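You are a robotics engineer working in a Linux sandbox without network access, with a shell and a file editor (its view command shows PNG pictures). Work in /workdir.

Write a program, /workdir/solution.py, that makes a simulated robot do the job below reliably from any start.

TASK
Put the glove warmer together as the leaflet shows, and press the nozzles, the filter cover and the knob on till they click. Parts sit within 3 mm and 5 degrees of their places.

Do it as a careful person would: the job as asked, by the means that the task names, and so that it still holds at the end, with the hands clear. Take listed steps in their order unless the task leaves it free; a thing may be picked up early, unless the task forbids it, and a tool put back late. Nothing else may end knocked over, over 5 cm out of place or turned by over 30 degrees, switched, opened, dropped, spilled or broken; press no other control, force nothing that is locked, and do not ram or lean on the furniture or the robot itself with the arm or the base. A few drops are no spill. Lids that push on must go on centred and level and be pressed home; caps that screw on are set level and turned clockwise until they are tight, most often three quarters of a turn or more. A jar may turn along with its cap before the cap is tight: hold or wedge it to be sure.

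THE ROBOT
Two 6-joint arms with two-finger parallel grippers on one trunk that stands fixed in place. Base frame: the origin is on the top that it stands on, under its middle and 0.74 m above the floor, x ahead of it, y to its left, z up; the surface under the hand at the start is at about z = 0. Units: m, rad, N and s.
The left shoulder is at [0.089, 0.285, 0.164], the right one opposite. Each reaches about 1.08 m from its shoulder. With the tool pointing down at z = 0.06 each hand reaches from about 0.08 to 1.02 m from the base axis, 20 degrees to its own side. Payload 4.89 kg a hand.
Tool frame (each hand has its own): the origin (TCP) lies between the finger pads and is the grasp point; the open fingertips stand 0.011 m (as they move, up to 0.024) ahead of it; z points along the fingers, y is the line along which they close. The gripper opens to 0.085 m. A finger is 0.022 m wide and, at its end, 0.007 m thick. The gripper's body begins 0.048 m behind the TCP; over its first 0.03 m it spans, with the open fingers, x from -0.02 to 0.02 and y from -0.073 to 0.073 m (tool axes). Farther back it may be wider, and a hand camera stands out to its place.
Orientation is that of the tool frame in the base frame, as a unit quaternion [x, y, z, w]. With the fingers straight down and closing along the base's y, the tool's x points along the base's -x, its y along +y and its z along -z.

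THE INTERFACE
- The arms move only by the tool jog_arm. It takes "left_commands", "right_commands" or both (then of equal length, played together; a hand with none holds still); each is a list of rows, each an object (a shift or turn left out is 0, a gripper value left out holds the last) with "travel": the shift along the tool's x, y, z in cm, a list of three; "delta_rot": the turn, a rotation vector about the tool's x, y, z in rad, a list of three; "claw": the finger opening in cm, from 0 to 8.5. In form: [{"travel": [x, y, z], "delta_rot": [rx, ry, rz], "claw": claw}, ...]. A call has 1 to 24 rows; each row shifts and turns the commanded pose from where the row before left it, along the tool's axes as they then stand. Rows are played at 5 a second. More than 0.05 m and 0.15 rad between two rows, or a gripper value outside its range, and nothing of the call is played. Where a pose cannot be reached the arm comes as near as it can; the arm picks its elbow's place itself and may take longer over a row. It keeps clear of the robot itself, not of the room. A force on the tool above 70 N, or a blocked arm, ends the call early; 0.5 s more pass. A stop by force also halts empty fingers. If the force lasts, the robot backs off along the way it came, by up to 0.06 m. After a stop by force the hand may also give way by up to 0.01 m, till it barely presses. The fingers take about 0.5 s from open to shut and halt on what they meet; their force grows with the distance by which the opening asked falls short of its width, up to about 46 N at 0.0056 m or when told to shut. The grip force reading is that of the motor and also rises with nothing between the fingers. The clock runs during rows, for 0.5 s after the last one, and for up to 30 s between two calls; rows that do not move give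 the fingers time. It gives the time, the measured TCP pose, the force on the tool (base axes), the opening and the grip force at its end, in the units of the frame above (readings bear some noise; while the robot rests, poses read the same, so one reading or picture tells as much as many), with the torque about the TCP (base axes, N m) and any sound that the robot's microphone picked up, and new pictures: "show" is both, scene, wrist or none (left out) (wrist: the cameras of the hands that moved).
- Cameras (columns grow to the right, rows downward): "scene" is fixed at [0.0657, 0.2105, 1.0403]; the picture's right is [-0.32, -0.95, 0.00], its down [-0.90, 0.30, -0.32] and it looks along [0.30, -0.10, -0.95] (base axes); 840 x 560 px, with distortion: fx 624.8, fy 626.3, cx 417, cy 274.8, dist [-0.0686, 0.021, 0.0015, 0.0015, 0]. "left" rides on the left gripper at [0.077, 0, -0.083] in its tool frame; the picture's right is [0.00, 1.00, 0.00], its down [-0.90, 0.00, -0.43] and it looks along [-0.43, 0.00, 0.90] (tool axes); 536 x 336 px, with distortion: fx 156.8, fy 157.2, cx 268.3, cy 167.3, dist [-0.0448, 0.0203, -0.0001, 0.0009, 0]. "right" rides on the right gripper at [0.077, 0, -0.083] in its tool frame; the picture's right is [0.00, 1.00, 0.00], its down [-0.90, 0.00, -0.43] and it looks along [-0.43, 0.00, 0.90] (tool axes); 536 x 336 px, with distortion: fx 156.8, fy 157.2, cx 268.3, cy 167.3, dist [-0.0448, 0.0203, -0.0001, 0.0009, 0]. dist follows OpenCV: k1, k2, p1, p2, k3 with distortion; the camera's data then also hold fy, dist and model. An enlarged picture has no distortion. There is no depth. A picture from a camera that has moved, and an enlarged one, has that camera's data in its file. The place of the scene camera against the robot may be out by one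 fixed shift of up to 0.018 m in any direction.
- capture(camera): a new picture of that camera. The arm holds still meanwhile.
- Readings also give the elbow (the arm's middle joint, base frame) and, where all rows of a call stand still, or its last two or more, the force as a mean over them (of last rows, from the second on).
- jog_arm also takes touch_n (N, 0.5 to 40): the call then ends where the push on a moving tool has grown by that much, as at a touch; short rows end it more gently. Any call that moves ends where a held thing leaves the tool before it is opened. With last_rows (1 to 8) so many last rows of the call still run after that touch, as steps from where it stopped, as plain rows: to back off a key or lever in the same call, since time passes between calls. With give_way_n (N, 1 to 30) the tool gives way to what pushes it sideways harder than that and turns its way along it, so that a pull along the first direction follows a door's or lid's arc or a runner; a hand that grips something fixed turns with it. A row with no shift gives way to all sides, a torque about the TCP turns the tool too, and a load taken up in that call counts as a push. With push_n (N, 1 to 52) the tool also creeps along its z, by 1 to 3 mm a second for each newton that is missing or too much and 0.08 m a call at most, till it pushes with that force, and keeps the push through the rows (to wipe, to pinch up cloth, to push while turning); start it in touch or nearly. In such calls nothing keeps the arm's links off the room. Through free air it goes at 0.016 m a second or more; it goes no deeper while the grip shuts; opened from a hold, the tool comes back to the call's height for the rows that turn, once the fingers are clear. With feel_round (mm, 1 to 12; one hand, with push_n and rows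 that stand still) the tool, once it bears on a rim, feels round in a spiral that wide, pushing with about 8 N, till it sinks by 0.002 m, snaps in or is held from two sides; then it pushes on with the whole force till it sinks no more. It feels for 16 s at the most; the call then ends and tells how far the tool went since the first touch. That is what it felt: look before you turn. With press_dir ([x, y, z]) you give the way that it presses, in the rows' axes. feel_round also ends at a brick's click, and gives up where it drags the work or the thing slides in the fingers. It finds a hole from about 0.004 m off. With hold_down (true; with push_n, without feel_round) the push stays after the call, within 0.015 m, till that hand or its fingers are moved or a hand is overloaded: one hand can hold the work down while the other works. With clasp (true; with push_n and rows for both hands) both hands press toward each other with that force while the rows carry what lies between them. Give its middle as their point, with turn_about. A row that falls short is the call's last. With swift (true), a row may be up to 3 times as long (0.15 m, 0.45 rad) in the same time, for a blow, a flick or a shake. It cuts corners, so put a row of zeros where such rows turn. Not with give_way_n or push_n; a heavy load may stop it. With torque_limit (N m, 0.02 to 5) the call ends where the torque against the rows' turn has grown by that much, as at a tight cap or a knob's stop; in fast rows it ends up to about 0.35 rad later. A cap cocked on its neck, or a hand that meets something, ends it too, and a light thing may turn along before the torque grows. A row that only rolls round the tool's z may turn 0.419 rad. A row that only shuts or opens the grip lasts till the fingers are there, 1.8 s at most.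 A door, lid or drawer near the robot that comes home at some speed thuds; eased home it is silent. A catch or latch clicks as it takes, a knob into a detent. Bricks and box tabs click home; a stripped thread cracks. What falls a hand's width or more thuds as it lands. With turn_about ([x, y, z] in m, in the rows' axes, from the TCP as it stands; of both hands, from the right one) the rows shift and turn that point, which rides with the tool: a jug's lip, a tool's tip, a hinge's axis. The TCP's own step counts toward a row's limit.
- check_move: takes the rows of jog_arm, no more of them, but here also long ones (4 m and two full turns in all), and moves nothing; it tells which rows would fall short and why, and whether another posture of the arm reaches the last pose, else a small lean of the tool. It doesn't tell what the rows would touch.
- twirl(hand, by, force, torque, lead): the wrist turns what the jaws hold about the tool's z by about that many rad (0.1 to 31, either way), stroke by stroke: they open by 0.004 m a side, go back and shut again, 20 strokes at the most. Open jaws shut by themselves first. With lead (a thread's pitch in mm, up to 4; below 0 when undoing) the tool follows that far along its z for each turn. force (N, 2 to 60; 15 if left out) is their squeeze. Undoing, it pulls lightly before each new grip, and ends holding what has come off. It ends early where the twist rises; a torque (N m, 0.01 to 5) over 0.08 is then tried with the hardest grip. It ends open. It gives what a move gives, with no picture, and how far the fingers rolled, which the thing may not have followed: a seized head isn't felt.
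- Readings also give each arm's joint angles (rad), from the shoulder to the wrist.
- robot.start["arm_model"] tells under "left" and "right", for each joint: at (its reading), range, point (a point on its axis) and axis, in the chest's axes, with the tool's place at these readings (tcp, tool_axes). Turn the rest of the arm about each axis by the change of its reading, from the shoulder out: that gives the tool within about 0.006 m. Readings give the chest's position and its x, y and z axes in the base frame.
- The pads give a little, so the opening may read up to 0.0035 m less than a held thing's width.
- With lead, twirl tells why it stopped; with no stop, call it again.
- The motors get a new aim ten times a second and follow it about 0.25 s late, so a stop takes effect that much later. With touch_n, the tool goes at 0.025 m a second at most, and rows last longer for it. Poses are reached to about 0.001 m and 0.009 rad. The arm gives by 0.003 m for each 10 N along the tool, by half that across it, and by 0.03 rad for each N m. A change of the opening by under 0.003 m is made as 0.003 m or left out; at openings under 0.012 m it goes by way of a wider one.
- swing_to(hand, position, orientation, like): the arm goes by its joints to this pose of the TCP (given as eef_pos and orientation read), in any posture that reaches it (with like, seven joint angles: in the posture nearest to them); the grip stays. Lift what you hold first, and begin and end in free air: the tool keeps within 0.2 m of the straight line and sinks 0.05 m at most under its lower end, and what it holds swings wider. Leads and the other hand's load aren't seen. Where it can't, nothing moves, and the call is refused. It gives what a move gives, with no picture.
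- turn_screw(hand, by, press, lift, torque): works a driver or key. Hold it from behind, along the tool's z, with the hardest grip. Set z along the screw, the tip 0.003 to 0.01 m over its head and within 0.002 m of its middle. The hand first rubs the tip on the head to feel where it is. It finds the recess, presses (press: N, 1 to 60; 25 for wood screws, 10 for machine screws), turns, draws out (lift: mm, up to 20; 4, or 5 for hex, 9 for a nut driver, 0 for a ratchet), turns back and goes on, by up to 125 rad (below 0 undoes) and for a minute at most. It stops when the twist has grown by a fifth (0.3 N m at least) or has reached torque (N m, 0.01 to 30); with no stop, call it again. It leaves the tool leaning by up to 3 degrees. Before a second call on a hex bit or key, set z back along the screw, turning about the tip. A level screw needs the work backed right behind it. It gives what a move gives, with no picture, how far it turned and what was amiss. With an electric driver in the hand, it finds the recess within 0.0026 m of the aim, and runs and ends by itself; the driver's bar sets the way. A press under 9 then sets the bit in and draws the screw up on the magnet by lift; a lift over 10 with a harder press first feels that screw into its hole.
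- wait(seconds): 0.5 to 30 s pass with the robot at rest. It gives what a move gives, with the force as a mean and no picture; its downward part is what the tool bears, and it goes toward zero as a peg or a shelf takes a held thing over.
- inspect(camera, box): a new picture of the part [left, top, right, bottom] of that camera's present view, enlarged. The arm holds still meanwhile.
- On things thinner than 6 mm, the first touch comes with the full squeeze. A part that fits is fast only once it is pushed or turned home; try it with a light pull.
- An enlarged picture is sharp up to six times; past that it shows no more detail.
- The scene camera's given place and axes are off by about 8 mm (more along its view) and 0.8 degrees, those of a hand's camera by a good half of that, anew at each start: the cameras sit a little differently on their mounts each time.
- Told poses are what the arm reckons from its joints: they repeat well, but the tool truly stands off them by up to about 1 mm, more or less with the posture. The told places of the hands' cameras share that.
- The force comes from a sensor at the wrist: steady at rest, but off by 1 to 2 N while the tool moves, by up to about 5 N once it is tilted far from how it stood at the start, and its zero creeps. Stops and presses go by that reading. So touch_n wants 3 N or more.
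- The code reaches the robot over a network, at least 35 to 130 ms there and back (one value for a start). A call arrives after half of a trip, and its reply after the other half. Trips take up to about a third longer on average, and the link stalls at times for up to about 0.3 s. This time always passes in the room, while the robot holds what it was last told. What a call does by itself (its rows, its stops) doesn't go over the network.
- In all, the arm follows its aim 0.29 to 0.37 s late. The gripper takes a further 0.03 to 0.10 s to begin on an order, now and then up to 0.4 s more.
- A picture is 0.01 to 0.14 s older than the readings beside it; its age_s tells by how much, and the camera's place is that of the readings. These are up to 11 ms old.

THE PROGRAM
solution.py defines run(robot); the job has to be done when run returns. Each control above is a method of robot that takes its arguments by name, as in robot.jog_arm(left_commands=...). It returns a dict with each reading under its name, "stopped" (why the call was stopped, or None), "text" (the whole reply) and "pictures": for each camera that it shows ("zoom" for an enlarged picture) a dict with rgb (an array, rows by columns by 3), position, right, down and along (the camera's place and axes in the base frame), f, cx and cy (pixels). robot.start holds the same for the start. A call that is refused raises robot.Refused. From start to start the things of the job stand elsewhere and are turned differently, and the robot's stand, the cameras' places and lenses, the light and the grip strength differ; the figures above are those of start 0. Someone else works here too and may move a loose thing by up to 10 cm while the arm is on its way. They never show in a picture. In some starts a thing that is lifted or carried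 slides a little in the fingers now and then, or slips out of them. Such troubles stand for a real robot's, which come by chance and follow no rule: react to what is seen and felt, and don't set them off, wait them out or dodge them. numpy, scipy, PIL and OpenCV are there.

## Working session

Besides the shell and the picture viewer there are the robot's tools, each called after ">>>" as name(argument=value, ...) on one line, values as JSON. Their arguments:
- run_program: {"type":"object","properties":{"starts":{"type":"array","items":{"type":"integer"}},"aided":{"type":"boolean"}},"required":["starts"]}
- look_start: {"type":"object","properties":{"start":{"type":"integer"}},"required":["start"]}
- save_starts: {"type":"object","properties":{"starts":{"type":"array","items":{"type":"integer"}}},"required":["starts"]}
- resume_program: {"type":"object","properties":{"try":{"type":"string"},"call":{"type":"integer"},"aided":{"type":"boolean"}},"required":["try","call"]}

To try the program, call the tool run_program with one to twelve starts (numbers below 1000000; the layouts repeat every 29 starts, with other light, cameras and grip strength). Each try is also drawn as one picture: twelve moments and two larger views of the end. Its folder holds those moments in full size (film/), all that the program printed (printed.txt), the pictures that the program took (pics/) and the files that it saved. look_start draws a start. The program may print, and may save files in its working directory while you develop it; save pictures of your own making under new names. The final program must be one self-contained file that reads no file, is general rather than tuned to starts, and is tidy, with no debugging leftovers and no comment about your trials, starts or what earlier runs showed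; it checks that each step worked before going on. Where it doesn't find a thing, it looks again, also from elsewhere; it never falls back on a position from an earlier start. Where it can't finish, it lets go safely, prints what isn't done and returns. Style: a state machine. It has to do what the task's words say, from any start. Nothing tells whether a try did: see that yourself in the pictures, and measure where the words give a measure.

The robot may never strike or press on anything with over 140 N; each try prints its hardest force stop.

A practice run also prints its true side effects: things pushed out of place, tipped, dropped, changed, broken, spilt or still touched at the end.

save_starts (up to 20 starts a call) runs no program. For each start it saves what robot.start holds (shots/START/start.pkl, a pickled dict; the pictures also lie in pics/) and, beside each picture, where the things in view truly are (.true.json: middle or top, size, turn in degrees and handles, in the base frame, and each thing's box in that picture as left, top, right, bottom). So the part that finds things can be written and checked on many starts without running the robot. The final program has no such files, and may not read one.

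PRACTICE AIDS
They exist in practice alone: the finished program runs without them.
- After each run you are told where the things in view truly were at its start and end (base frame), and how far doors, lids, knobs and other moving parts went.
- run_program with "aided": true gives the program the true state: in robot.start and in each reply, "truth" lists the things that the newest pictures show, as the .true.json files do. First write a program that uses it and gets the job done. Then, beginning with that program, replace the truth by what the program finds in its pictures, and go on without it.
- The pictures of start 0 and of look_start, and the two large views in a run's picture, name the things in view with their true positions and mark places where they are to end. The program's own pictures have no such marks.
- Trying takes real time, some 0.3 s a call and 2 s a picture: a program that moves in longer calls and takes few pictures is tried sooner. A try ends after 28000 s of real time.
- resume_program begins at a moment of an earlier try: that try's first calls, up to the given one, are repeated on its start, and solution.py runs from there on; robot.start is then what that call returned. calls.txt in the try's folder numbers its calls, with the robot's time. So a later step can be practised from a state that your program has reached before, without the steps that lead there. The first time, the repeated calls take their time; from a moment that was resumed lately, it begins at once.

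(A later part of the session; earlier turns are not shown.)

```bash
cd /workdir && cmp main.py solution.py && echo same; grep -n -i "open(\|pickle\|truth\|np.load\|imread\|imwrite\|debug\|TODO\|trial\|start [0-9]" solution.py; grep -n "^import\|^from\|^class \|^def run" solution.py; grep -c "print(" solution.py; sed -n 1,40p solution.py
```

```text
same
1160:            trial = self.fit_part([view], part, pivot, slack, reach, change=pose(shift * EZ))
1161:            merit = trial.support * trial.sight ** 0.5 * odds
1163:                result, best = trial, merit
11:from collections import Counter, namedtuple
12:from dataclasses import dataclass, field
13:from enum import Enum, auto
15:import cv2
16:import numpy as np
17:from scipy.ndimage import gaussian_filter1d
18:from scipy.sparse.csgraph import dijkstra
19:from scipy.spatial.transform import Rotation
275:class Part:
320:class World:
434:class Space:
537:class Trouble(Exception):
541:class NoWay(Trouble):
545:class Arms:
727:class Camera:
746:class View:
948:class TableMap:
1075:class Eyes:
1318:class Planner:
1472:class State(Enum):
1498:class Job:
1985:def run(robot):
2
"""Assembles the glove warmer in the leaflet's order, guided by the hand cameras and the wrist force.

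The state machine is `Job`, at the end of the file:

    WAKE > SURVEY > CALIBRATE > TAKE_STOCK > PLAN ... INSPECT > FINISH > DONE
    for each part:  PLAN > APPROACH > GRASP > CARRY > ALIGN > INSERT > PRESS > RELEASE > VERIFY > PLAN

A part that hasn't clicked gets PRESS_TOP; one that needs another grip goes by way of SET_DOWN. A state whose
check fails leads to RECOVER and back to PLAN, which may choose SEARCH, MAKE_ROOM, DIVERT or LET_GO.
"""
from collections import Counter, namedtuple
from dataclasses import dataclass, field
from enum import Enum, auto

import cv2
import numpy as np
from scipy.ndimage import gaussian_filter1d
from scipy.sparse.csgraph import dijkstra
from scipy.spatial.transform import Rotation

# ---------------------------------------------------------------------------------------------
# Geometry
# ---------------------------------------------------------------------------------------------
EX, EY, EZ = np.eye(3)


def vec(*values):
    return np.array(values, float)


def norm(v):
    return np.linalg.norm(v, axis=-1)


def unit(v):
    return v / np.maximum(norm(v), 1e-12)[..., None]


def turn(rotvec):
    return Rotation.from_rotvec(rotvec).as_matrix()
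```

```bash
cd /workdir && cmp main.py solution.py && echo same; ls runs/035_start131/pics | grep png | tr '\n' ' ' | cut -c1-4000
```

```text
same
000_left.png 000_right.png 000_scene.png 007_zoom.png 011_zoom.png 014_zoom.png 018_zoom.png 022_zoom.png 025_zoom.png 029_zoom.png 035_zoom.png 040_zoom.png 047_zoom.png 050_zoom.png 054_zoom.png 058_zoom.png 063_zoom.png 068_zoom.png 072_zoom.png 078_zoom.png 080_zoom.png 085_zoom.png 093_zoom.png 095_zoom.png 1001_zoom.png 1004_zoom.png 1006_zoom.png 1009_zoom.png 1012_zoom.png 1015_zoom.png 1018_zoom.png 101_zoom.png 1022_zoom.png 1025_zoom.png 1028_zoom.png 1031_zoom.png 1035_zoom.png 1039_zoom.png 1043_zoom.png 1046_zoom.png 1049_zoom.png 1052_zoom.png 1058_zoom.png 1060_zoom.png 1062_zoom.png 1064_zoom.png 1067_zoom.png 1070_zoom.png 1073_zoom.png 1076_zoom.png 1080_zoom.png 1084_zoom.png 1087_zoom.png 1091_zoom.png 1096_zoom.png 1099_zoom.png 1103_zoom.png 1106_zoom.png 1109_zoom.png 110_zoom.png 1112_zoom.png 1118_zoom.png 1120_zoom.png 1123_zoom.png 1125_zoom.png 1128_zoom.png 1132_zoom.png 1135_zoom.png 1138_zoom.png 1143_zoom.png 1147_zoom.png 1150_zoom.png 1153_zoom.png 1158_zoom.png 115_zoom.png 1161_zoom.png 1166_zoom.png 1169_zoom.png 1172_zoom.png 1176_zoom.png 117_zoom.png 1182_zoom.png 1184_zoom.png 1187_zoom.png 1189_zoom.png 1193_zoom.png 1197_zoom.png 1200_zoom.png 1204_zoom.png 1207_zoom.png 1209_zoom.png 1212_zoom.png 1214_zoom.png 1217_zoom.png 121_zoom.png 1220_zoom.png 1223_zoom.png 1226_zoom.png 1232_zoom.png 1234_zoom.png 1236_zoom.png 1238_zoom.png 1240_zoom.png 1247_zoom.png 1249_zoom.png 1252_zoom.png 1254_zoom.png 1257_zoom.png 1260_zoom.png 1263_zoom.png 1266_zoom.png 1272_zoom.png 1274_zoom.png 1282_zoom.png 1284_zoom.png 1287_zoom.png 1289_zoom.png 128_zoom.png 1292_zoom.png 1295_zoom.png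 1298_zoom.png 1301_zoom.png 1305_zoom.png 1308_zoom.png 1311_zoom.png 1315_zoom.png 1319_zoom.png 131_zoom.png 1321_zoom.png 1324_zoom.png 1326_zoom.png 1329_zoom.png 1332_zoom.png 1335_zoom.png 1338_zoom.png 1342_zoom.png 1345_zoom.png 1348_zoom.png 1351_zoom.png 1355_zoom.png 1358_zoom.png 1362_zoom.png 1365_zoom.png 1368_zoom.png 1371_zoom.png 1378_zoom.png 1380_zoom.png 1382_zoom.png 1384_zoom.png 1387_zoom.png 1390_zoom.png 1393_zoom.png 1396_zoom.png 1400_zoom.png 1404_zoom.png 1407_zoom.png 1410_zoom.png 1415_zoom.png 1418_zoom.png 1422_zoom.png 1425_zoom.png 1428_zoom.png 1431_zoom.png 1437_zoom.png 1439_zoom.png 143_zoom.png 1442_zoom.png 1445_zoom.png 1448_zoom.png 1452_zoom.png 1455_zoom.png 1458_zoom.png 1462_zoom.png 1466_zoom.png 1469_zoom.png 1472_zoom.png 1477_zoom.png 1480_zoom.png 1484_zoom.png 1487_zoom.png 1490_zoom.png 1494_zoom.png 1500_zoom.png 1502_zoom.png 1505_zoom.png 1507_zoom.png 150_zoom.png 1511_zoom.png 1515_zoom.png 1518_zoom.png 1522_zoom.png 1526_zoom.png 1528_zoom.png 152_zoom.png 1531_zoom.png 1533_zoom.png 1536_zoom.png 1540_zoom.png 1545_zoom.png 1548_zoom.png 1552_zoom.png 1554_zoom.png 1557_zoom.png 1559_zoom.png 1562_zoom.png 1565_zoom.png 1568_zoom.png 1572_zoom.png 1576_zoom.png 1579_zoom.png 1582_zoom.png 1585_zoom.png 1589_zoom.png 1593_zoom.png 1598_zoom.png 159_zoom.png 1600_zoom.png 1603_zoom.png 1605_zoom.png 1608_zoom.png 1611_zoom.png 1614_zoom.png 1617_zoom.png 1620_zoom.png 1622_zoom.png 1625_zoom.png 1627_zoom.png 1630_zoom.png 1633_zoom.png 1636_zoom.png 1639_zoom.png 1644_zoom.png 1647_zoom.png 1650_zoom.png 1653_zoom.png 1657_zoom.png 1660_zoom.png 1664_zoom.png 1667_zoom.png 166_zoom.png 1670_zoom.png 1673_zoom.png 1679_zoom.png 1681_zoom.png 1684_zoom.png 1686_zoom.png 1689_zoom.png 168_zoom.png 1692_zoom.png 1695_zoom.png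 1698_zoom.png 1702_zoom.png 1706_zoom.png 1709_zoom.png 1712_zoom.png 1717_zoom.png 1720_zoom.png 1725_zoom.png 1728_zoom.png 1731_zoom.png 1734_zoom.png 173_zoom.png 185_zoom.png 192_zoom.png 194_zoom.png 196_zoom.png 203_zoom.png 209_zoom.png 211_zoom.png 217_zoom.png 227_zoom.png 231_zoom.png 233_zoom.png 237_zoom.png 244_zoom.png 246_zoom.png 251_zoom.png 260_zoom.png 264_zoom.png 266_zoom.png 272_zoom.png 278_zoom.png 280_zoom.png 286_zoom.png 294_zoom.png 298_zoom.png 300_zoom.png 305_zoom.png 311_zoom.png 313_zoom.png 319_
```

View /workdir/runs/035_start131/film.png

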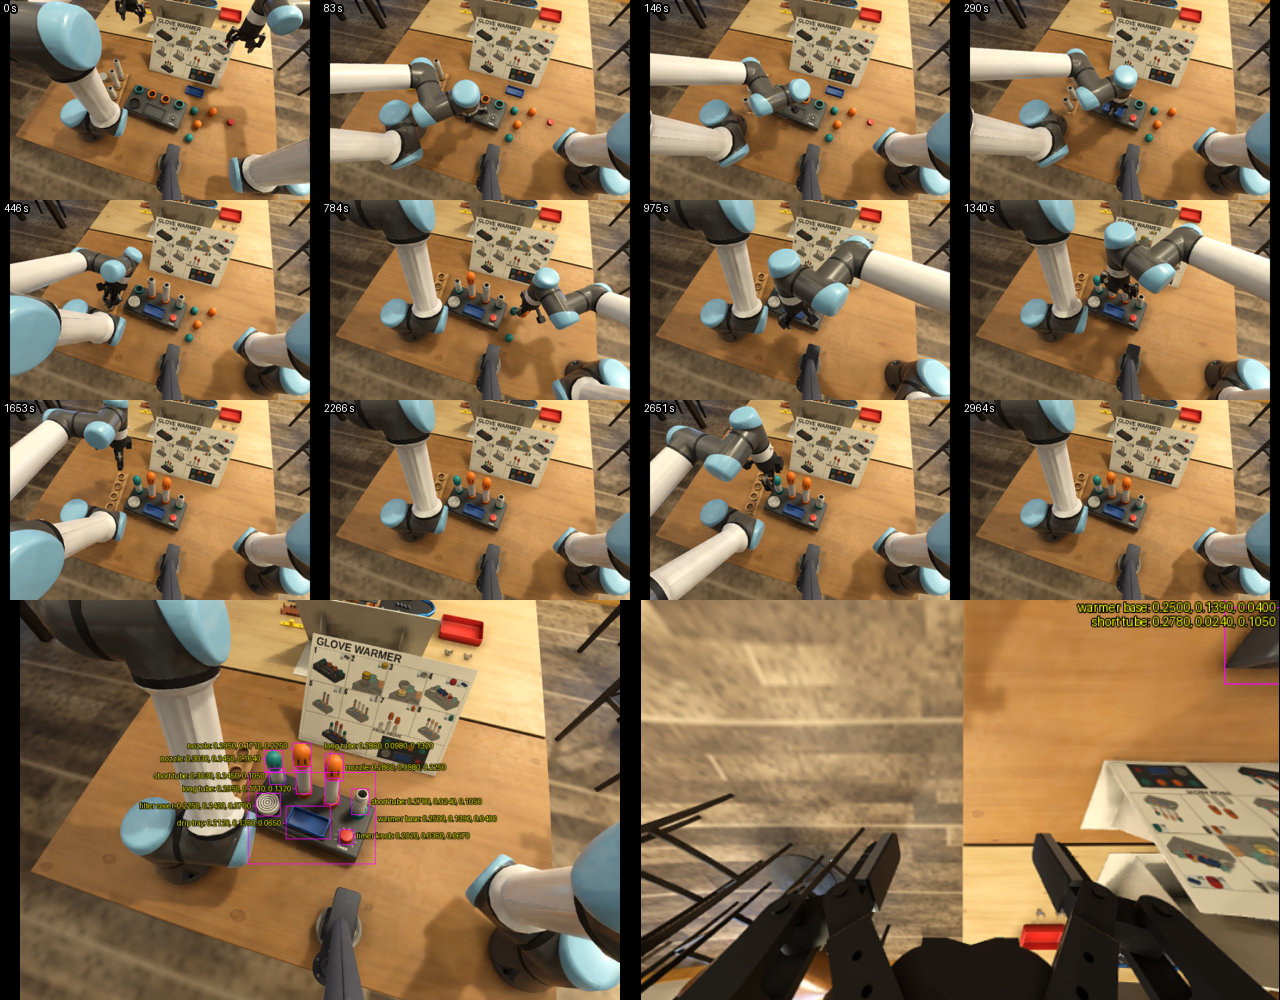

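```bash
cd /workdir && cat > w/c12.py <<'EOF'
import sys,glob,cv2,numpy as np,os
run,a,b=sys.argv[1],int(sys.argv[2]),int(sys.argv[3]); ims=[]
num=lambda f:int(os.path.basename(f).split('_')[0])
for f in sorted(glob.glob(f'/workdir/runs/{run}/pics/*_zoom.png'),key=num):
    k=num(f)
    if a<=k<=b:
        im=cv2.resize(cv2.imread(f),(260,163)); cv2.putText(im,str(k),(3,15),0,.5,(0,255,255),2); ims.append(im)
while len(ims)%6: ims.append(0*ims[0])
cv2.imwrite('/workdir/w/a.png',np.vstack([np.hstack(ims[k:k+6]) for k in range(0,len(ims),6)])); print(len(ims))
EOF
python3 w/c12.py 035_start131 560 800; awk '$2>900 && $2<1400' runs/035_start131/calls.txt | sed -n '1p;$p'
```

```text
72
568 909.3 s jog_arm
823 1399.9 s wait
```

View /workdir/w/a.png

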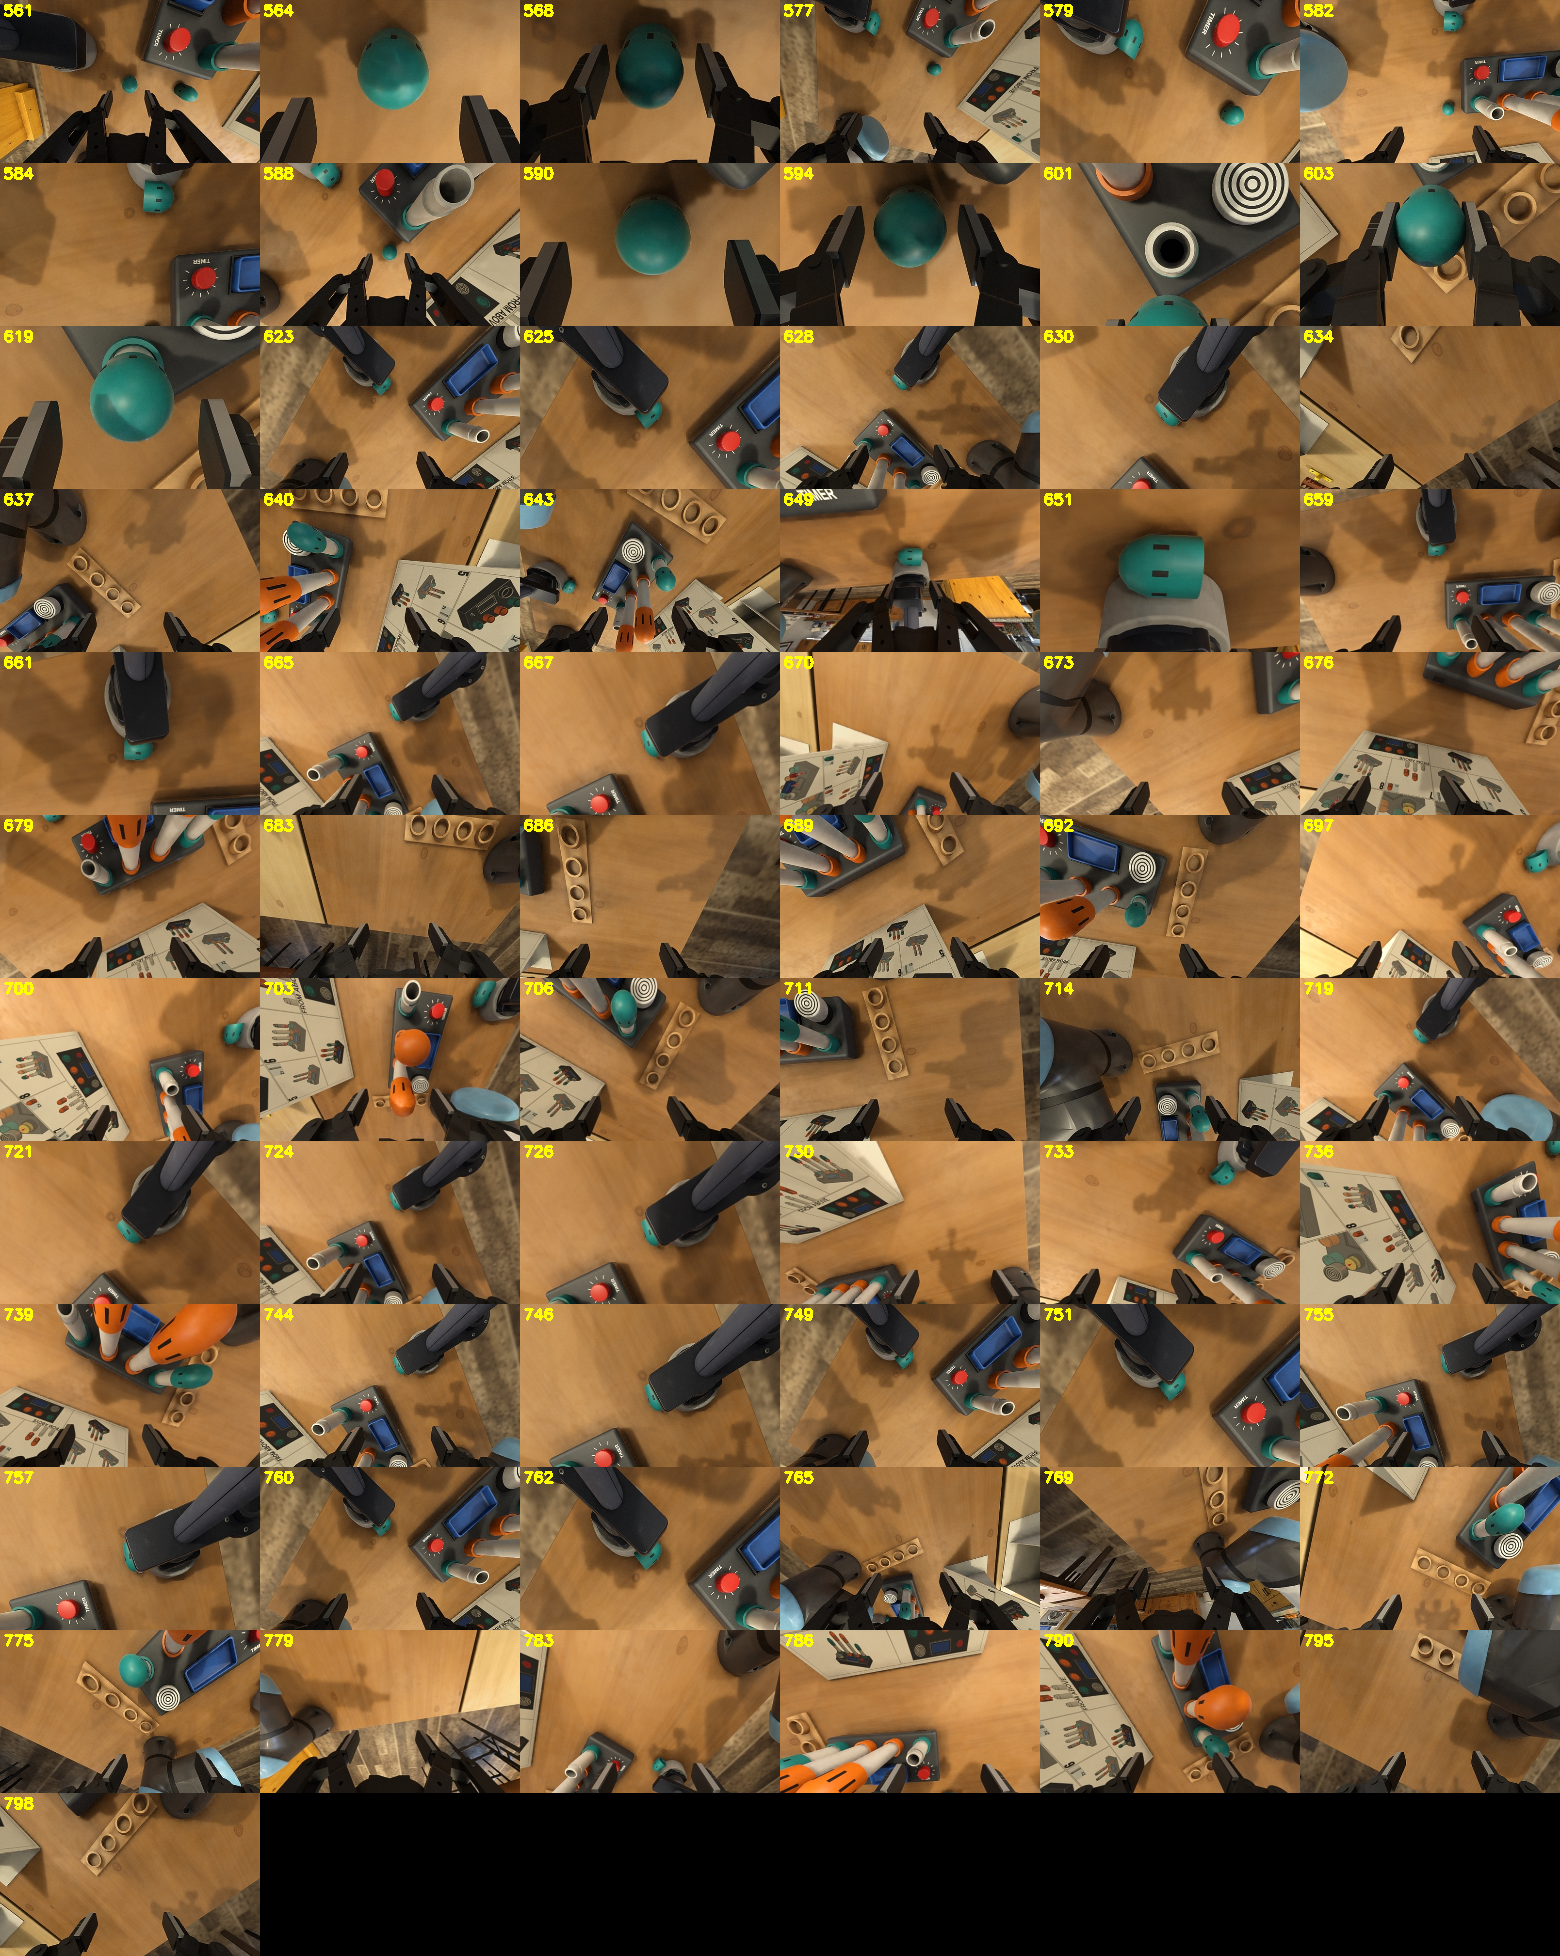

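```bash
cd /workdir && ls src; sed -n 255,536p solution.py
```

```text
p1_model.py
p2_plan.py
p3_motion.py
p4_vision.py
p5_eyes.py
p6_choose.py
p7_job.py
        (elbow - 0.01 * across, elbow - 0.15 * across, 0.058),
        (elbow - 0.007 * across, wrist - 0.007 * across, 0.042),
        (wrist + 0.013 * across, wrist - WRIST_OFFSET * across, 0.042),
        (wrist - WRIST_OFFSET * across, centre, 0.042),
        (centre - 0.025 * z, centre + 0.03 * z, 0.042)]


# ---------------------------------------------------------------------------------------------
# What stands in the room, and how much room an arm has in it
# ---------------------------------------------------------------------------------------------
# A box with the half sizes `half` about `frame`, or a cylinder along its z if `round`.
Solid = namedtuple("Solid", "frame half round margin")
Grip = namedtuple("Grip", "opening load", defaults=(None,))  # load: balls of a held part, tool frame
MAST = Solid(flat_pose(-0.015, 0, 0.5), vec(0.035, 0.035, 0.5), True, 0.03)
MAST_FOOT = Solid(flat_pose(-0.015, 0, 0.05), vec(0.06, 0.06, 0.05), True, 0.015)
FIXTURES = [MAST, MAST_FOOT]
SELF_MARGIN, ARMS_MARGIN = 0.022, 0.04


@dataclass(eq=False)
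class Part:
    kind: Kind
    frame: np.ndarray
    step: Step = None  # the step whose place it has taken
    clicked: bool = False

    @property
    def foot(self):
        return self.frame[:3, 3]

    @property
    def axis(self):
        return self.frame[:3, 2]

    @property
    def middle(self):
        return self.foot + self.axis * self.kind.height / 2

    @property
    def upright(self):
        return self.axis[2] > 0.9

    def solid(self):
        half = TRAY_HALF if self.kind is TRAY else (self.kind.radius, self.kind.radius)
        return Solid(pose(self.middle, self.frame[:3, :3]), vec(*half, self.kind.height / 2),
                     self.kind is not TRAY, 0.003)


def resting(kind, tilt, level=0.0):
    """The frame of a part that rests on a level with its middle over the origin, tilted toward x."""
    axes = turn(tilt * EY)
    height = level + kind.height / 2 * abs(np.cos(tilt)) + kind.radius * np.sin(tilt)
    return pose(height * EZ - kind.height / 2 * axes[:, 2], axes)


def end_for_end(kind):
    """The change of a part's frame that turns it over where it is."""
    return pose(kind.height * EZ, turn(np.pi * EX))


def block(frame, spot, half, bottom, top, is_round=False, margin=0.001):
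    return Solid(frame @ flat_pose(*spot, (bottom + top) / 2), vec(*half, (top - bottom) / 2), is_round, margin)


@dataclass
class World:
    base: np.ndarray = None
    leaflet: np.ndarray = None  # the middle of the sheet's lower edge, with y pointing behind the sheet
    cups: list = field(default_factory=list)  # the places of the tube holder's cups
    parts: list = field(default_factory=list)
    lost: list = field(default_factory=list)  # where missing parts were last seen at rest

    def place_of(self, step):
        return self.base @ flat_pose(*step.spot, step.seat)

    def part_at(self, step):
        return next((part for part in self.parts if part.step is step), None)

    def loose(self, kind=None):
        return [part for part in self.parts if not part.step and kind in (None, part.kind)]

    def missing(self):
        """The kinds of the parts whose whereabouts aren't known, once for each part."""
        kinds = [step.kind for step in STEPS]
        for part in self.parts:
            kinds.remove(part.kind)
        return kinds

    def has_room(self, part):
        """Whether a part could rest there: not inside anything, and not in the air."""
        low = part.middle[2] - part.kind.height / 2 * abs(part.axis[2]) < 0.04
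        propped = low or distance_to_solid(self.body_solid(), part.middle) < 0.05
        return propped and all(distance_to_solid(solid, part.middle) > 0.002 for solid in self.solids())

    def add(self, part):
        self.parts.append(part)
        self.lost = [other for other in self.lost if other.kind in self.missing()]
        if part.kind in TUBES and part.upright:
            self.cups.append(part.foot[:2])

    def move_base(self, base):
        """Puts the base, and the parts that sit on it, in a new place."""
        for part in self.parts:
            if part.step:
                part.frame = base @ inverse(self.base) @ part.frame
        self.base = base

    def part_solids(self, without=()):
        return [part.solid() for part in self.parts if part not in without]

    def body_solid(self):
        return block(self.base, (0, 0), BASE_HALF, 0, DECK)

    def socket_solids(self):
        return [block(self.base, spot, (SOCKET_OUTER,) * 2, DECK, SOCKET_TOP, True) for spot in SOCKETS]

    def leaflet_solid(self):
        sheet, length = self.leaflet @ pose(rotation=turn(-LEAFLET_LEAN * EX)), LEAFLET_HEIGHT / np.cos(LEAFLET_LEAN)
        return block(sheet, (0, 0.08), (LEAFLET_HALF_WIDTH, 0.08), 0, length, margin=0.006)

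    def solids(self, without=()):
        found = FIXTURES + self.part_solids(without)
        found += [block(flat_pose(*cup), (0, 0), (0.036, 0.036), 0, CUP_FLOOR) for cup in self.cups]
        found += [block(flat_pose(*cup), (0, 0), (CUP_RADIUS,) * 2, 0, CUP_TOP, True) for cup in self.cups]
        if self.base is not None:
            found += [self.body_solid(), block(self.base, FRAME, FRAME_HALF, DECK, FRAME_TOP),
                      block(self.base, WELL, (WELL_OUTER,) * 2, DECK, WELL_TOP, True),
                      block(self.base, SHAFT, (SHAFT_RADIUS,) * 2, DECK, SHAFT_TOP, True), *self.socket_solids()]
        if self.leaflet is not None:
            found.append(self.leaflet_solid())
        return found

    def obstacles(self, without=()):
        """All that an arm has to keep clear of: a lost part may still be about where it was."""
        return self.solids(without) + [part.solid()._replace(margin=0.014) for part in self.lost]


def arm_solids(hand, joints):
    """Cylinders that cover an arm up to its wrist."""
    return [Solid(pose((start[0] + end[0]) / 2, swing_between(EZ, unit(end[0] - start[0]))),
                  vec(radius, radius, norm(end[0] - start[0]) / 2 + radius / 2), True, 0.012)
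            for start, end, radius in arm_rods(hand, joints)[1]]


def distance_to_solid(solid, points):
    local = np.abs((points - solid.frame[:3, 3]) @ solid.frame[:3, :3])
    if solid.round:
        beyond = np.stack([norm(local[..., :2]), local[..., 2]], -1) - solid.half[1:]
    else:
        beyond = local - solid.half
    return norm(np.maximum(beyond, 0)) + np.minimum(beyond.max(-1), 0) - solid.margin


def distance_to_rod(rod, points):
    start, end, radius = rod
    along, offset = (end - start)[:, None], points - start[:, None]
    share = np.clip((offset * along).sum(-1) / (along ** 2).sum(-1), 0, 1)
    return norm(offset - share[..., None] * along) - radius


def placed_balls(tools, balls):
    return balls[:, :3] @ tools[:, :3, :3].transpose(0, 2, 1) + tools[:, None, :3, 3], balls[:, 3]


def grip_balls(grip):
    return hand_balls(grip.opening) if grip.load is None else np.vstack([hand_balls(grip.opening), grip.load])


def lowest_point(tool, grip):
    centres, radii = placed_balls(tool[None], grip_balls(grip))
    return (centres[0, :, 2] - radii).min()


def rod_balls(rods):
    counts = [int(norm(end[0] - start[0]) / (0.6 * radius)) + 2 for start, end, radius in rods]
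    centres = [np.linspace(start, end, n, axis=1) for (start, end, _), n in zip(rods, counts)]
    return np.concatenate(centres, 1), np.repeat([rod[2] for rod in rods], counts)


class Space:
    """The room as one arm finds it, with the other arm at rest."""

    def __init__(self, hand, solids, other_joints=None, floor=0.0):
        """Things that aren't among the solids may reach up to `floor`."""
        self.hand, self.solids, self.floor, self.other_rods = hand, solids, floor, []
        if other_joints is not None:
            tools, self.other_rods = arm_rods(OTHER[hand], other_joints)
            tcp, z = tools[:, :3, 3], tools[:, :3, 2]
            self.other_rods.append((tcp - 0.04 * z, tcp - 0.12 * z, 0.09))

    def clearance(self, joints, grip, bulge=SHOULDER_BULGE):
        """The least free distance at each posture."""
        tools, rods = arm_rods(self.hand, joints)
        hand, hand_radii = placed_balls(tools, grip_balls(grip))
        links, link_radii = rod_balls(rods[1:])
        wrist, wrist_radii = rod_balls(rods[6:])
        points, radii = np.concatenate([hand, links], 1), np.r_[hand_radii, link_radii]
        is_pad = np.arange(len(radii)) < PAD_BALLS
        free = points[..., 2] - 0.001
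        for solid in self.solids:
            free = np.minimum(free, distance_to_solid(solid, points))
        for rod in self.other_rods:
            free = np.minimum(free, distance_to_rod(rod, points) - ARMS_MARGIN)
        free = (free - radii - 0.003 * ~is_pad).min(1)
        for solid in self.solids[len(FIXTURES):]:
            free = np.minimum(free, distance_to_solid(solid, rods[2][0]) - bulge)
        wide_berth = hand_radii + 0.01 * is_pad[:len(hand_radii)] + SELF_MARGIN
        for rod in rods[:3] + rods[4:5]:
            free = np.minimum(free, (distance_to_rod(rod, hand) - wide_berth).min(1))
        free = np.minimum(free, (distance_to_rod(rods[2], wrist) - wrist_radii).min(1) - SELF_MARGIN)
        return np.minimum(free, (hand[..., 2] - hand_radii).min(1) - self.floor)

    def room_at(self, tools, grip):
        """Joint angles and clearance for tool poses; the clearance is -1 where they are out of reach."""
        joints, valid = backward(self.hand, tools)
        free = np.full(len(joints), -1.0)
        if valid.any():
            free[valid] = self.clearance(joints[valid], grip)
        return joints, free

    def route(self, start, goal, grip):
        """The postures that lead from `start` to `goal` by a short, clear way, or None."""
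        ends = np.array([start, goal])
        at_ends = self.clearance(ends, grip)
        # The shoulder's housing has only one way to go, so at the last it may pass closer than the rest.
        for wanted, count, closer in ((0.015, 40, 0), (0.012, 160, 0), (0.005, 240, 0.006)):
            def clear(postures):
                from_ends = np.abs(postures[:, None] - ends).max(2)
                needed = np.minimum(wanted, (at_ends - 0.002 + 2 * wanted * from_ends).min(1))
                return self.clearance(postures, grip, SHOULDER_BULGE - closer) > needed

            stops = self._stops(ends, count)
            nodes = np.vstack([ends, stops[clear(stops)]])
            tcp = forward(self.hand, nodes)[0][:, :3, 3]
            costs = norm(tcp[:, None] - tcp) + 0.15 * norm(nodes[:, None] - nodes) + 0.02
            passed = set()
            for _ in range(500):
                before, path = dijkstra(costs, indices=1, return_predecessors=True)[1], [0]
                while before[path[-1]] >= 0:
                    path.append(before[path[-1]])
                if path[-1] != 1:
                    break
                for leg in (leg for leg in zip(path, path[1:]) if leg not in passed):
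                    if not clear(interpolate(self.hand, nodes[list(leg)], 0.012, 0.06)).all():
                        costs[leg] = costs[leg[::-1]] = 0
                        break
                    passed.add(leg)
                else:
                    return nodes[path]
        return None

    def _stops(self, ends, count):
        """Postures to pass through: above both ends, and scattered over the way between them."""
        tools = forward(self.hand, ends)[0]
        outward = unit((tools[:, :3, 3] - SHOULDER * MIRROR[self.hand]) * vec(1, 1, 0))
        offsets = (0.025, 0), (0.05, 0), (0.09, 0), (0.14, 0), (0.2, 0), (0.28, 0), (0.1, 0.06), (0.2, 0.1)
        stops = [shifted(tool, rise * EZ + out * away) for tool, away in zip(tools, outward) for rise, out in offsets]
        rng = np.random.default_rng(count)
        for shares in rng.uniform(size=(count, 2, 1)):
            tool, turned = forward(self.hand, ends[0] + shares * (ends[1] - ends[0]))[0]
            place = tool[:3, 3] + rng.uniform(0, 0.25) * (rng.uniform(-0.5, 0.5, 3) + EZ)
            stops.append(pose(place, tool_axes(heading_of(turned[:3, 0]), rng.uniform(-0.1, 0.5))))
        joints, valid = backward(self.hand, stops)
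        return joints[valid]


def interpolate(hand, corners, stride, twist):
    """Postures along straight lines in joint space, no more than about `stride` m and `twist` rad apart."""
    way = [corners[:1]]
    for start, end in zip(corners[:-1], corners[1:]):
        tools = forward(hand, np.linspace(start, end, 9))[0]
        length = 8 * norm(np.diff(tools[:, :3, 3], axis=0)).max()
        angle = 8 * norm(rotvec_of(tools[:-1, :3, :3].transpose(0, 2, 1) @ tools[1:, :3, :3])).max()
        count = max(length / stride, angle / twist, np.abs(end - start).max() / (1.5 * twist))
        if count > 1e-3:
            way.append(np.linspace(start, end, int(count) + 2)[1:])
    return np.concatenate(way)


# ---------------------------------------------------------------------------------------------
# Moving the arms
# ---------------------------------------------------------------------------------------------
```

```bash
cd /workdir && sed -n 1312,1720p solution.py
```

```text
def grip_on(kind, held):
    balls = part_balls(kind)
    return Grip(2 * kind.radius, np.column_stack([apply(held, balls[:, :3]), balls[:, 3]]))


class Planner:
    """Chooses hands, grips and places by how much room they leave and how far the joints have to go."""

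    def __init__(self, world):
        self.world = world
        self.shunned = {hand: [] for hand in HANDS}  # postures at which something went wrong
        self.taken_places = []  # places on the table that turned out not to be empty

    def space(self, hand, without=(), floor=0.0):
        return Space(hand, self.world.obstacles(without), PARK[OTHER[hand]], floor)

    def stroke_costs(self, space, lows, highs, opening):
        """The postures at the lower ends of straight strokes, and how poor each stroke is (inf if blocked)."""
        joints, free = space.room_at(lows, Grip(opening))
        for share in (1, 0.65, 0.3):
            open_ones = free > -0.002
            between = lows + share * (highs - lows)
            free[open_ones] = np.minimum(free[open_ones], space.room_at(between[open_ones], Grip(opening))[1])
        costs = np.where(free > -0.002, 100 * np.maximum(AMPLE - free, 0), np.inf)
        costs += 0.1 * np.abs(joints[:, 5]) + 3 * np.abs(lows[:, 2, 1])  # a rolled wrist; fingers at unlike heights
        for shunned in self.shunned[space.hand]:
            costs += 2 * np.exp(-(norm(joints - shunned) / 0.5) ** 2)
        return joints, costs

    def put_costs(self, space, kind, step, place, grasps):
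        """Like `stroke_costs`, for putting a part in a place that the camera has to see first."""
        puts = place @ grasps
        joints, costs = self.stroke_costs(space, puts, clear_above(puts, Part(kind, place)), 2 * kind.radius + PUT_PLAY)
        lookouts = np.array([lookout(put, step) for put in puts])
        costs[space.room_at(lookouts, grip_on(kind, inverse(grasps[0])))[1] < 0.003] = np.inf
        if step and kind not in NOZZLES:
            marks = landmarks(self.world.base, step.spot)
            costs += [0.8 * (apply(inverse(tool), marks)[:, 0] < -0.005).mean() for tool in lookouts]
        return joints, costs

    def move_to(self, part, step, place, without=()):
        """The best way to bring a part to a place, or None."""
        kind, best = part.kind, None
        spaces = [self.space(hand, [part, *without]) for hand in HANDS]
        for handicap, grasp in grasps_for(part, step):
            if best and best.cost < handicap + 0.4:
                continue
            grasps = like_grasps(kind, grasp)
            picks, opening = part.frame @ grasps, 2 * kind.radius + PICK_PLAY
            for space in spaces:
                here, pick_costs = self.stroke_costs(space, picks, clear_above(picks, part), opening)
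                if np.isinf(pick_costs).all():
                    continue
                there, put_costs = self.put_costs(space, kind, step, place, grasps)
                costs = handicap + pick_costs[:, None] + put_costs + JOINT_COST * np.abs(here[:, None] - there).sum(2)
                if costs.min() < (best.cost if best else np.inf):
                    best = Move(costs.min(), space.hand, part, step, place, grasps[costs.min(1).argmin()])
        return best

    def put_for(self, move, held, joints):
        """The best tool pose to bring a held part to its place, from the posture `joints`, or None."""
        place = self.world.place_of(move.step) if move.step else move.place
        grasps = like_grasps(move.part.kind, inverse(held))
        there, costs = self.put_costs(self.space(move.hand, [move.part]), move.part.kind, move.step, place, grasps)
        costs += JOINT_COST * np.abs(there - joints).sum(1)
        return place @ grasps[costs.argmin()] if np.isfinite(costs).any() else None

    def fingertips_on(self, part, stroke, joints):
        """The best hand and tool pose to set the shut fingers on top of a part and move them by `stroke`, or None."""
        rise = part.kind.height / 2 if abs(part.axis[2]) > 0.9 else part.kind.radius / norm(part.axis[:2])
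        top, choices = part.middle + rise * EZ - 0.1 * stroke, []
        for hand in HANDS:
            for lean in np.radians((0, 15, -15)):
                tools = np.array([pose(top - fingertip(0) * axes[:, 2], axes)
                                  for axes in (tool_axes(heading, lean) for heading in HEADINGS)])
                costs = 4 * abs(lean)
                for way in (0.04 * EZ, stroke):
                    there, more = self.stroke_costs(self.space(hand, [part]), tools, pose(way) @ tools, 0)
                    costs += more + JOINT_COST / 2 * np.abs(there - joints[hand]).sum(1)
                choices.append((costs.min(), hand, tools[costs.argmin()]))
        cost, hand, tool = min(choices, key=lambda choice: choice[0])
        return (hand, tool) if np.isfinite(cost) else None

    def way_out(self, part):
        """The level stroke that gives a part the most room."""
        strokes = 0.05 * circle(16)
        passed = np.linspace(0.2 * strokes, strokes, 5)[:, :, None] + apply(part.frame, part_balls(part.kind)[:, :3])
        room = np.min([distance_to_solid(solid, passed) for solid in self.world.solids([part])], 0)
        return strokes[np.minimum(room, 0.06).min(2).mean(0).argmax()]

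    def free_places(self, part, lying=False):
        """Empty places on the table, the nearest first; a lying part points another way at each."""
        spots = box_corners(np.arange(0.22, 0.56, 0.04), np.arange(-0.3, 0.56, 0.04), (0.03,))
        solids = self.world.solids() + [block(place, (0, 0), (0.03, 0.03), 0, 0.06) for place in self.taken_places]
        room = np.min([distance_to_solid(solid, spots) for solid in solids], 0)
        spots = spots[room > part.solid().half[2 if lying else 0] + 0.05]
        return [flat_pose(x, y, 0, 2.4 * lying * rank) @ resting(part.kind, np.pi / 2 * lying)
                for rank, (x, y, _) in enumerate(spots[np.argsort(norm(spots - part.foot))])]

    def moves_aside(self, part, lying=False):
        places = self.free_places(part, lying)[:60 if lying else 24:3]
        return filter(None, (self.move_to(part, None, place) for place in places))

    def place_aside(self, move, held, joints):
        """An empty place on the table where the part in hand can be put down, or None."""
        return next((place for lying in (False, True) for place in self.free_places(move.part, lying)[:24]
                     if self.put_for(move._replace(step=None, place=place), held, joints) is not None), None)

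    def detours(self, part, step):
        """Yields moves that set the part or a neighbour aside, each with the cost of doing the step that way."""
        place = self.world.place_of(step)
        for other in sorted(self.world.loose(), key=lambda other: norm(other.middle - part.middle))[:4]:
            if other is part or self.move_to(part, step, place, [other]):
                for first in self.moves_aside(other):
                    was, other.frame = other.frame, first.place
                    second = self.move_to(part, step, place)
                    other.frame = was
                    if second:
                        yield first._replace(cost=first.cost + second.cost + DETOUR_COST)

    def move_for(self, step):
        """The move that does a step or, where that is poor, one that prepares a better one; or None."""
        fitting = self.world.loose(step.kind)
        moves = list(filter(None, (self.move_to(part, step, self.world.place_of(step)) for part in fitting)))
        if all(move.cost > FAIR_COST for move in moves):
            moves += [move for part in fitting for move in self.detours(part, step)]
        if not moves:
            moves = [move for part in fitting if not part.upright for move in self.moves_aside(part, lying=True)]
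        return min(moves, key=lambda move: move.cost, default=None)

    def viewpoint(self, hand, grip, target, distance, heading, lean, floor):
        """A clear posture, as near as may be to the heading and lean, that has the target ahead of the camera."""
        choices = box_corners(HEADINGS, np.radians(np.arange(-20, 61, 10)), (0,))[:, :2]
        tools = [pose(target - axes @ (distance * EZ + CAMERA_IN_TOOL[:3, 3]), axes)
                 for axes in (tool_axes(*choice) for choice in choices)]
        joints, free = self.space(hand, floor=floor).room_at(tools, grip)
        costs = 0.5 * np.abs(wrap(choices[:, 0] - np.radians(heading))) + np.abs(choices[:, 1] - np.radians(lean))
        return joints[np.where(free > 0.015, costs, np.inf).argmin()] if free.max() > 0.015 else None


# ---------------------------------------------------------------------------------------------
# The job
# ---------------------------------------------------------------------------------------------
# Views of the table from above all that stands on it: (x, y) looked at, heading and lean in degrees.
OVERVIEW = {"right": (((0.3, -0.24), 230, 0), ((0.3, -0.08), 260, 0), ((0.3, 0.08), 270, 0), ((0.3, 0.26), 240, 20)),
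            "left": (((0.3, 0.46), 180, 30), ((0.28, 0.44), 90, 10))}
SECOND_LOOK = {"right": (((0.42, -0.3), 300, 0), ((0.2, -0.2), 160, 0), ((0.4, -0.05), 200, 10), ((0.3, 0.1), 160, 10)),
               "left": (((0.42, 0.5), 290, 0), ((0.25, 0.52), 200, 0), ((0.4, 0.28), 160, 10), ((0.24, 0.25), 180, 0))}
WIDE, CLOSE = box_corners((-0.22, 0.26), (-0.16, 0.2), (0, 0.06)), box_corners((-0.08, 0.08), (-0.08, 0.08), (0, 0.08))
# Views of the base that tell how a camera is mounted: x on the base, distance, heading and lean.
MOUNTING_VIEWS = ((0, 0.27, 180, 10), (0.06, 0.17, 200, 0), (0.05, 0.19, 100, 45), (-0.03, 0.18, 20, 10),
                  (-0.02, 0.2, 280, 40))
OVER_LEAFLET, OVER_TUBES, OVER_BASE = 0.28, 0.17, 0.08
TOUCH, FIRM_TOUCH, PUSH, PRESS_IN_GRIP, PRESS_ON_TOP = 4, 7, 14, 35, 60  # N
NUDGES = np.vstack([np.zeros(3), 0.0016 * circle(6)])  # where to feel for a place that has been missed
MOST_MISHAPS, MOST_PRESSES = 4, 3
PATIENCE, TROUBLE_TOLL = 200, 5  # the states that one step may take, and how many a trouble counts for


class State(Enum):
    WAKE = auto()
    SURVEY = auto()
    CALIBRATE = auto()
    TAKE_STOCK = auto()
    PLAN = auto()
    MAKE_ROOM = auto()
    SEARCH = auto()
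    APPROACH = auto()
    GRASP = auto()
    CARRY = auto()
    ALIGN = auto()
    INSERT = auto()
    SET_DOWN = auto()
    PRESS = auto()
    RELEASE = auto()
    VERIFY = auto()
    PRESS_TOP = auto()
    INSPECT = auto()
    RECOVER = auto()
    DIVERT = auto()
    LET_GO = auto()
    FINISH = auto()
    DONE = auto()


class Job:
    """The state machine: each state is a method that does its share and returns the next state."""

    def __init__(self, robot):
        self.refusal, self.arms, self.world = robot.Refused, Arms(robot), World()
        self.eyes, self.planner = Eyes(self.arms, self.world), Planner(self.world)
        self.overview, self.move = [], None
        self.held = None  # the frame of the part in the tool frame, while it is held
        self.goal = None  # the tool pose that seats it
        self.calibrated = self.base_lost = False
        self.lost_near = None  # where something was last seen before it went missing
        self.sought_in_vain = None  # the kinds that the last search didn't find
        self.effort = Counter()  # the states spent on each step
        self.searches = 0
        self.mishaps = 0  # troubles since the part in hand was picked up
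        self.presses = 0  # presses on its top since it was put in

    def run(self):
        state = State.WAKE
        while state is not State.DONE:
            self.effort[self.next_step()] += 1
            if self.effort[self.next_step()] > PATIENCE:
                state = State.FINISH
            try:
                state = getattr(self, state.name.lower())()
            except (Trouble, self.refusal) as trouble:
                print(f"{state.name.lower()}: {trouble}")
                self.effort[self.next_step()] += TROUBLE_TOLL
                self.mishaps += 1
                state = State.DONE if state is State.FINISH else State.RECOVER

    # Helpers -----------------------------------------------------------------------------------
    def is_done(self, step):
        part = self.world.part_at(step)
        return part is not None and (part.clicked or not step.clicks)

    def next_step(self):
        return next((step for step in STEPS if not self.is_done(step)), None)

    def forget(self, part, dropped=False):
        self.world.parts.remove(part)
        self.lost_near = part.middle
        if not dropped:
            self.world.lost.append(part)

    def grip_of(self, hand, opening):
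        holding = self.held is not None and hand == self.move.hand
        return grip_on(self.move.part.kind, self.held) if holding else Grip(opening)

    def space(self, hand, floor=0.0):
        return Space(hand, self.world.obstacles(self.carried()), self.arms.joints(OTHER[hand]), floor)

    def rise(self, hand, height):
        """Lifts a hand straight up by that much, or as far as it has room."""
        tools = np.array([lifted(self.arms.tool(hand), by) for by in np.linspace(0, height, 12)])
        free = self.space(hand).room_at(tools, self.grip_of(hand, self.arms.opening(hand)))[1]
        clear = np.cumprod(free > max(min(free[0], 0) - 0.003, -0.5)).sum()
        if clear > 1:
            self.arms.line(hand, tools[clear - 1], 0.02)

    def go(self, hand, goal, opening=FULL_OPENING, floor=0.0):
        """Takes a hand to a posture by a clear way; empty fingers end at the given opening."""
        arms = self.arms
        grip = self.grip_of(hand, min(opening, arms.opening(hand)))
        if grip.load is None and opening < arms.opening(hand) - 0.003:
            arms.set_opening(hand, opening)
        if np.abs(goal - arms.joints(hand)).max() > 0.01:
            if floor > lowest_point(arms.tool(hand), grip):
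                self.rise(hand, floor - lowest_point(arms.tool(hand), grip) + 0.01)
                floor = min(floor, lowest_point(arms.tool(hand), grip))
            way = self.space(hand, floor).route(arms.joints(hand), goal, grip)
            if way is None:
                self.planner.shunned[hand].append(goal)
                raise NoWay("there is no clear way")
            stopped = arms.travel(hand, way)
            if stopped or np.abs(goal - arms.joints(hand)).max() > 0.1:
                self.planner.shunned[hand].append(goal)
                raise Trouble(stopped or "the arm fell short")
        if grip.load is None and opening > arms.opening(hand) + 0.003:
            arms.set_opening(hand, opening)

    def reach(self, tool, opening=FULL_OPENING):
        self.park(OTHER[self.move.hand])
        self.go(self.move.hand, backward(self.move.hand, tool)[0][0], opening)

    def park(self, hand, floor=0.0):
        self.go(hand, PARK[hand], floor=floor)

    def views_of(self, hand, target, distance, heading, lean, regions, floor):
        """A view of each region from one viewpoint; none if there is no room for it."""
        posture = self.planner.viewpoint(hand, self.grip_of(hand, FULL_OPENING), target, distance, heading, lean, floor)
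        if posture is None:
            return []
        self.park(OTHER[hand], floor)
        try:
            self.go(hand, posture, floor=floor)
        except NoWay:
            return []
        return [self.eyes.look(hand, points) for points in regions]

    def table_views(self, hand, viewpoints, distance, floor, regions=(WIDE,)):
        return [view for (x, y), heading, lean in viewpoints for view in self.views_of(
            hand, vec(x, y, 0), distance, heading, lean, [points + (x, y, 0) for points in regions], floor)]

    def check_base(self, view):
        if self.eyes.base_is_gone(view):
            self.base_lost, self.lost_near = not self.eyes.follow_base([view]), self.world.base[:3, 3]
            raise Trouble("the base has been moved")

    def review(self, view):
        """Checks that all in a view is still where it was."""
        self.check_base(view)
        gone = [part for part in self.world.parts
                if not part.clicked and part not in self.carried() and self.eyes.is_gone(view, part)]
        for part in gone:
            self.forget(part)
        if gone:
            self.eyes.find_parts([view], fallen=True)
            raise Trouble(f"the {gone[0].kind.name} has been moved")

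    def shun(self, hand):
        """Makes the planner avoid the posture that a hand is in."""
        self.planner.shunned[hand].append(self.arms.joints(hand))

    def carried(self):
        return [] if self.held is None else [self.move.part]

    def is_holding(self):
        return self.held is not None and self.arms.opening(self.move.hand) > 2 * self.move.part.kind.radius - 0.008

    def follow_part(self):
        """Checks that the held part is still between the fingers, and notes where it is now."""
        if not self.is_holding():
            raise Trouble(f"the {self.move.part.kind.name} isn't between the fingers")
        self.move.part.frame = self.arms.tool(self.move.hand) @ self.held

    def lower(self, goal, above):
        """Lowers the held part toward a goal till it touches; returns how far over it the tool ends."""
        arms, (_, hand, part, step, _, _) = self.arms, self.move
        if not arms.line(hand, lifted(goal, above), 0.005, rest=2, touch_n=FIRM_TOUCH):
            arms.settle(hand, lifted(goal, above))
        for force in (TOUCH, FIRM_TOUCH, PUSH):
            touched = arms.line(hand, lifted(goal, -0.006), 0.002, rest=0, touch_n=force)
            self.follow_part()
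            if not touched:
                raise Trouble(f"the {part.kind.name} meets nothing")
            height = (arms.tool(hand) - goal)[2, 3]
            on_rim = height > step.mouth - step.seat - 0.003  # a push there could wedge it
            if height < step.proud or on_rim and force == FIRM_TOUCH:
                break
        return height

    def touch_top(self, part, stroke):
        """Sets the shut fingers of a hand on top of a part; returns the tool pose that was expected for it."""
        arms = self.arms
        choice = self.planner.fingertips_on(part, stroke, {hand: arms.joints(hand) for hand in HANDS})
        if choice is None:
            raise Trouble(f"there is no room over the {part.kind.name}")
        hand, tool = choice
        self.move = Move(0, hand, part, part.step, None, None)
        self.reach(lifted(tool, 0.04), 0)
        arms.clicked = False
        arms.line(hand, lifted(tool, 0.015), 0.005, rest=2, touch_n=FIRM_TOUCH)
        arms.line(hand, lifted(tool, -0.006), 0.002, rest=0, touch_n=TOUCH)
        return tool

    def press_down(self, hand, most, deepest):
        """Presses down, step by step, till it clicks or the force or the depth is reached."""
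        arms = self.arms
        start, at_rest = arms.tool(hand), arms.force(hand)
        for _ in range(40):
            push, moved = arms.force(hand) - at_rest, (arms.tool(hand) - start)[:3, 3]
            if arms.clicked or push[2] > most or -moved[2] > deepest:
                break
            sideways = np.clip(0.00005 * push - 0.7 * moved, -0.001, 0.001) * (1, 1, 0)
            aim = shifted(arms.aim[hand], sideways - 0.002 * EZ)
            if arms.follow(hand, [aim] * 2):
                break
            arms.aim[hand] = aim
        return arms.clicked

    # States ------------------------------------------------------------------------------------
    def wake(self):
        """Lifts both hands, and brings the arms into the posture that the planner reckons with."""
        for hand in HANDS:
            self.arms.line(hand, lifted(self.arms.aim[hand], max(0.42 - self.arms.aim[hand][2, 3], 0)))
        for hand in HANDS:
            if np.abs(backward(hand, self.arms.tool(hand))[0][0] - self.arms.joints(hand))[:5].max() > 0.3:
                self.arms.swing(hand, PARK[hand])
        return State.SURVEY

    def survey(self):
        """Finds the base, the leaflet and the parts from above, so that the arms can keep clear of them."""
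        world, self.overview = self.world, []
        for viewpoints in (OVERVIEW["right"], SECOND_LOOK["right"]):
            self.overview += self.table_views("right", viewpoints, 0.42, OVER_LEAFLET)
            world.parts, world.cups = [], []
            world.base = self.eyes.find_base(self.overview, CAMERA_SLACK)
            world.leaflet = None if world.base is None else self.eyes.find_leaflet(self.overview)
            if world.leaflet is not None:
                self.eyes.find_parts(self.overview)
                if not world.missing():
                    break
        if world.leaflet is None:
            raise Trouble(f"the {'base' if world.base is None else 'leaflet'} isn't in sight")
        return State.CALIBRATE

    def calibrate(self):
        """Finds how each hand's camera is mounted, from views all round the base."""
        world = self.world
        floor = OVER_TUBES if set(TUBES) & set(world.missing()) else OVER_BASE
        for hand, slack in (("right", (0.005, 0.03)), ("left", (0.001, 0.003))):
            camera, views = self.eyes.cameras[hand], []
            corners = apply(world.base, box_corners((-0.14, 0.14), (-0.065, 0.065), (DECK, SOCKET_TOP)))
            for x, distance, heading, lean in MOUNTING_VIEWS:
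                target = apply(world.base, vec(x, 0, DECK))
                views += self.views_of(hand, target, distance + floor - OVER_BASE, heading, lean, [corners], floor)
            if len(views) < 3:
                raise Trouble("there is no room to look at the base")
            before = camera.correction
            result = self.eyes.fit_base(views, world.base, (0, 0), slack, 0.016, CAMERA_SLACK)
            if result.support < 0.78:
                camera.correction = before
```

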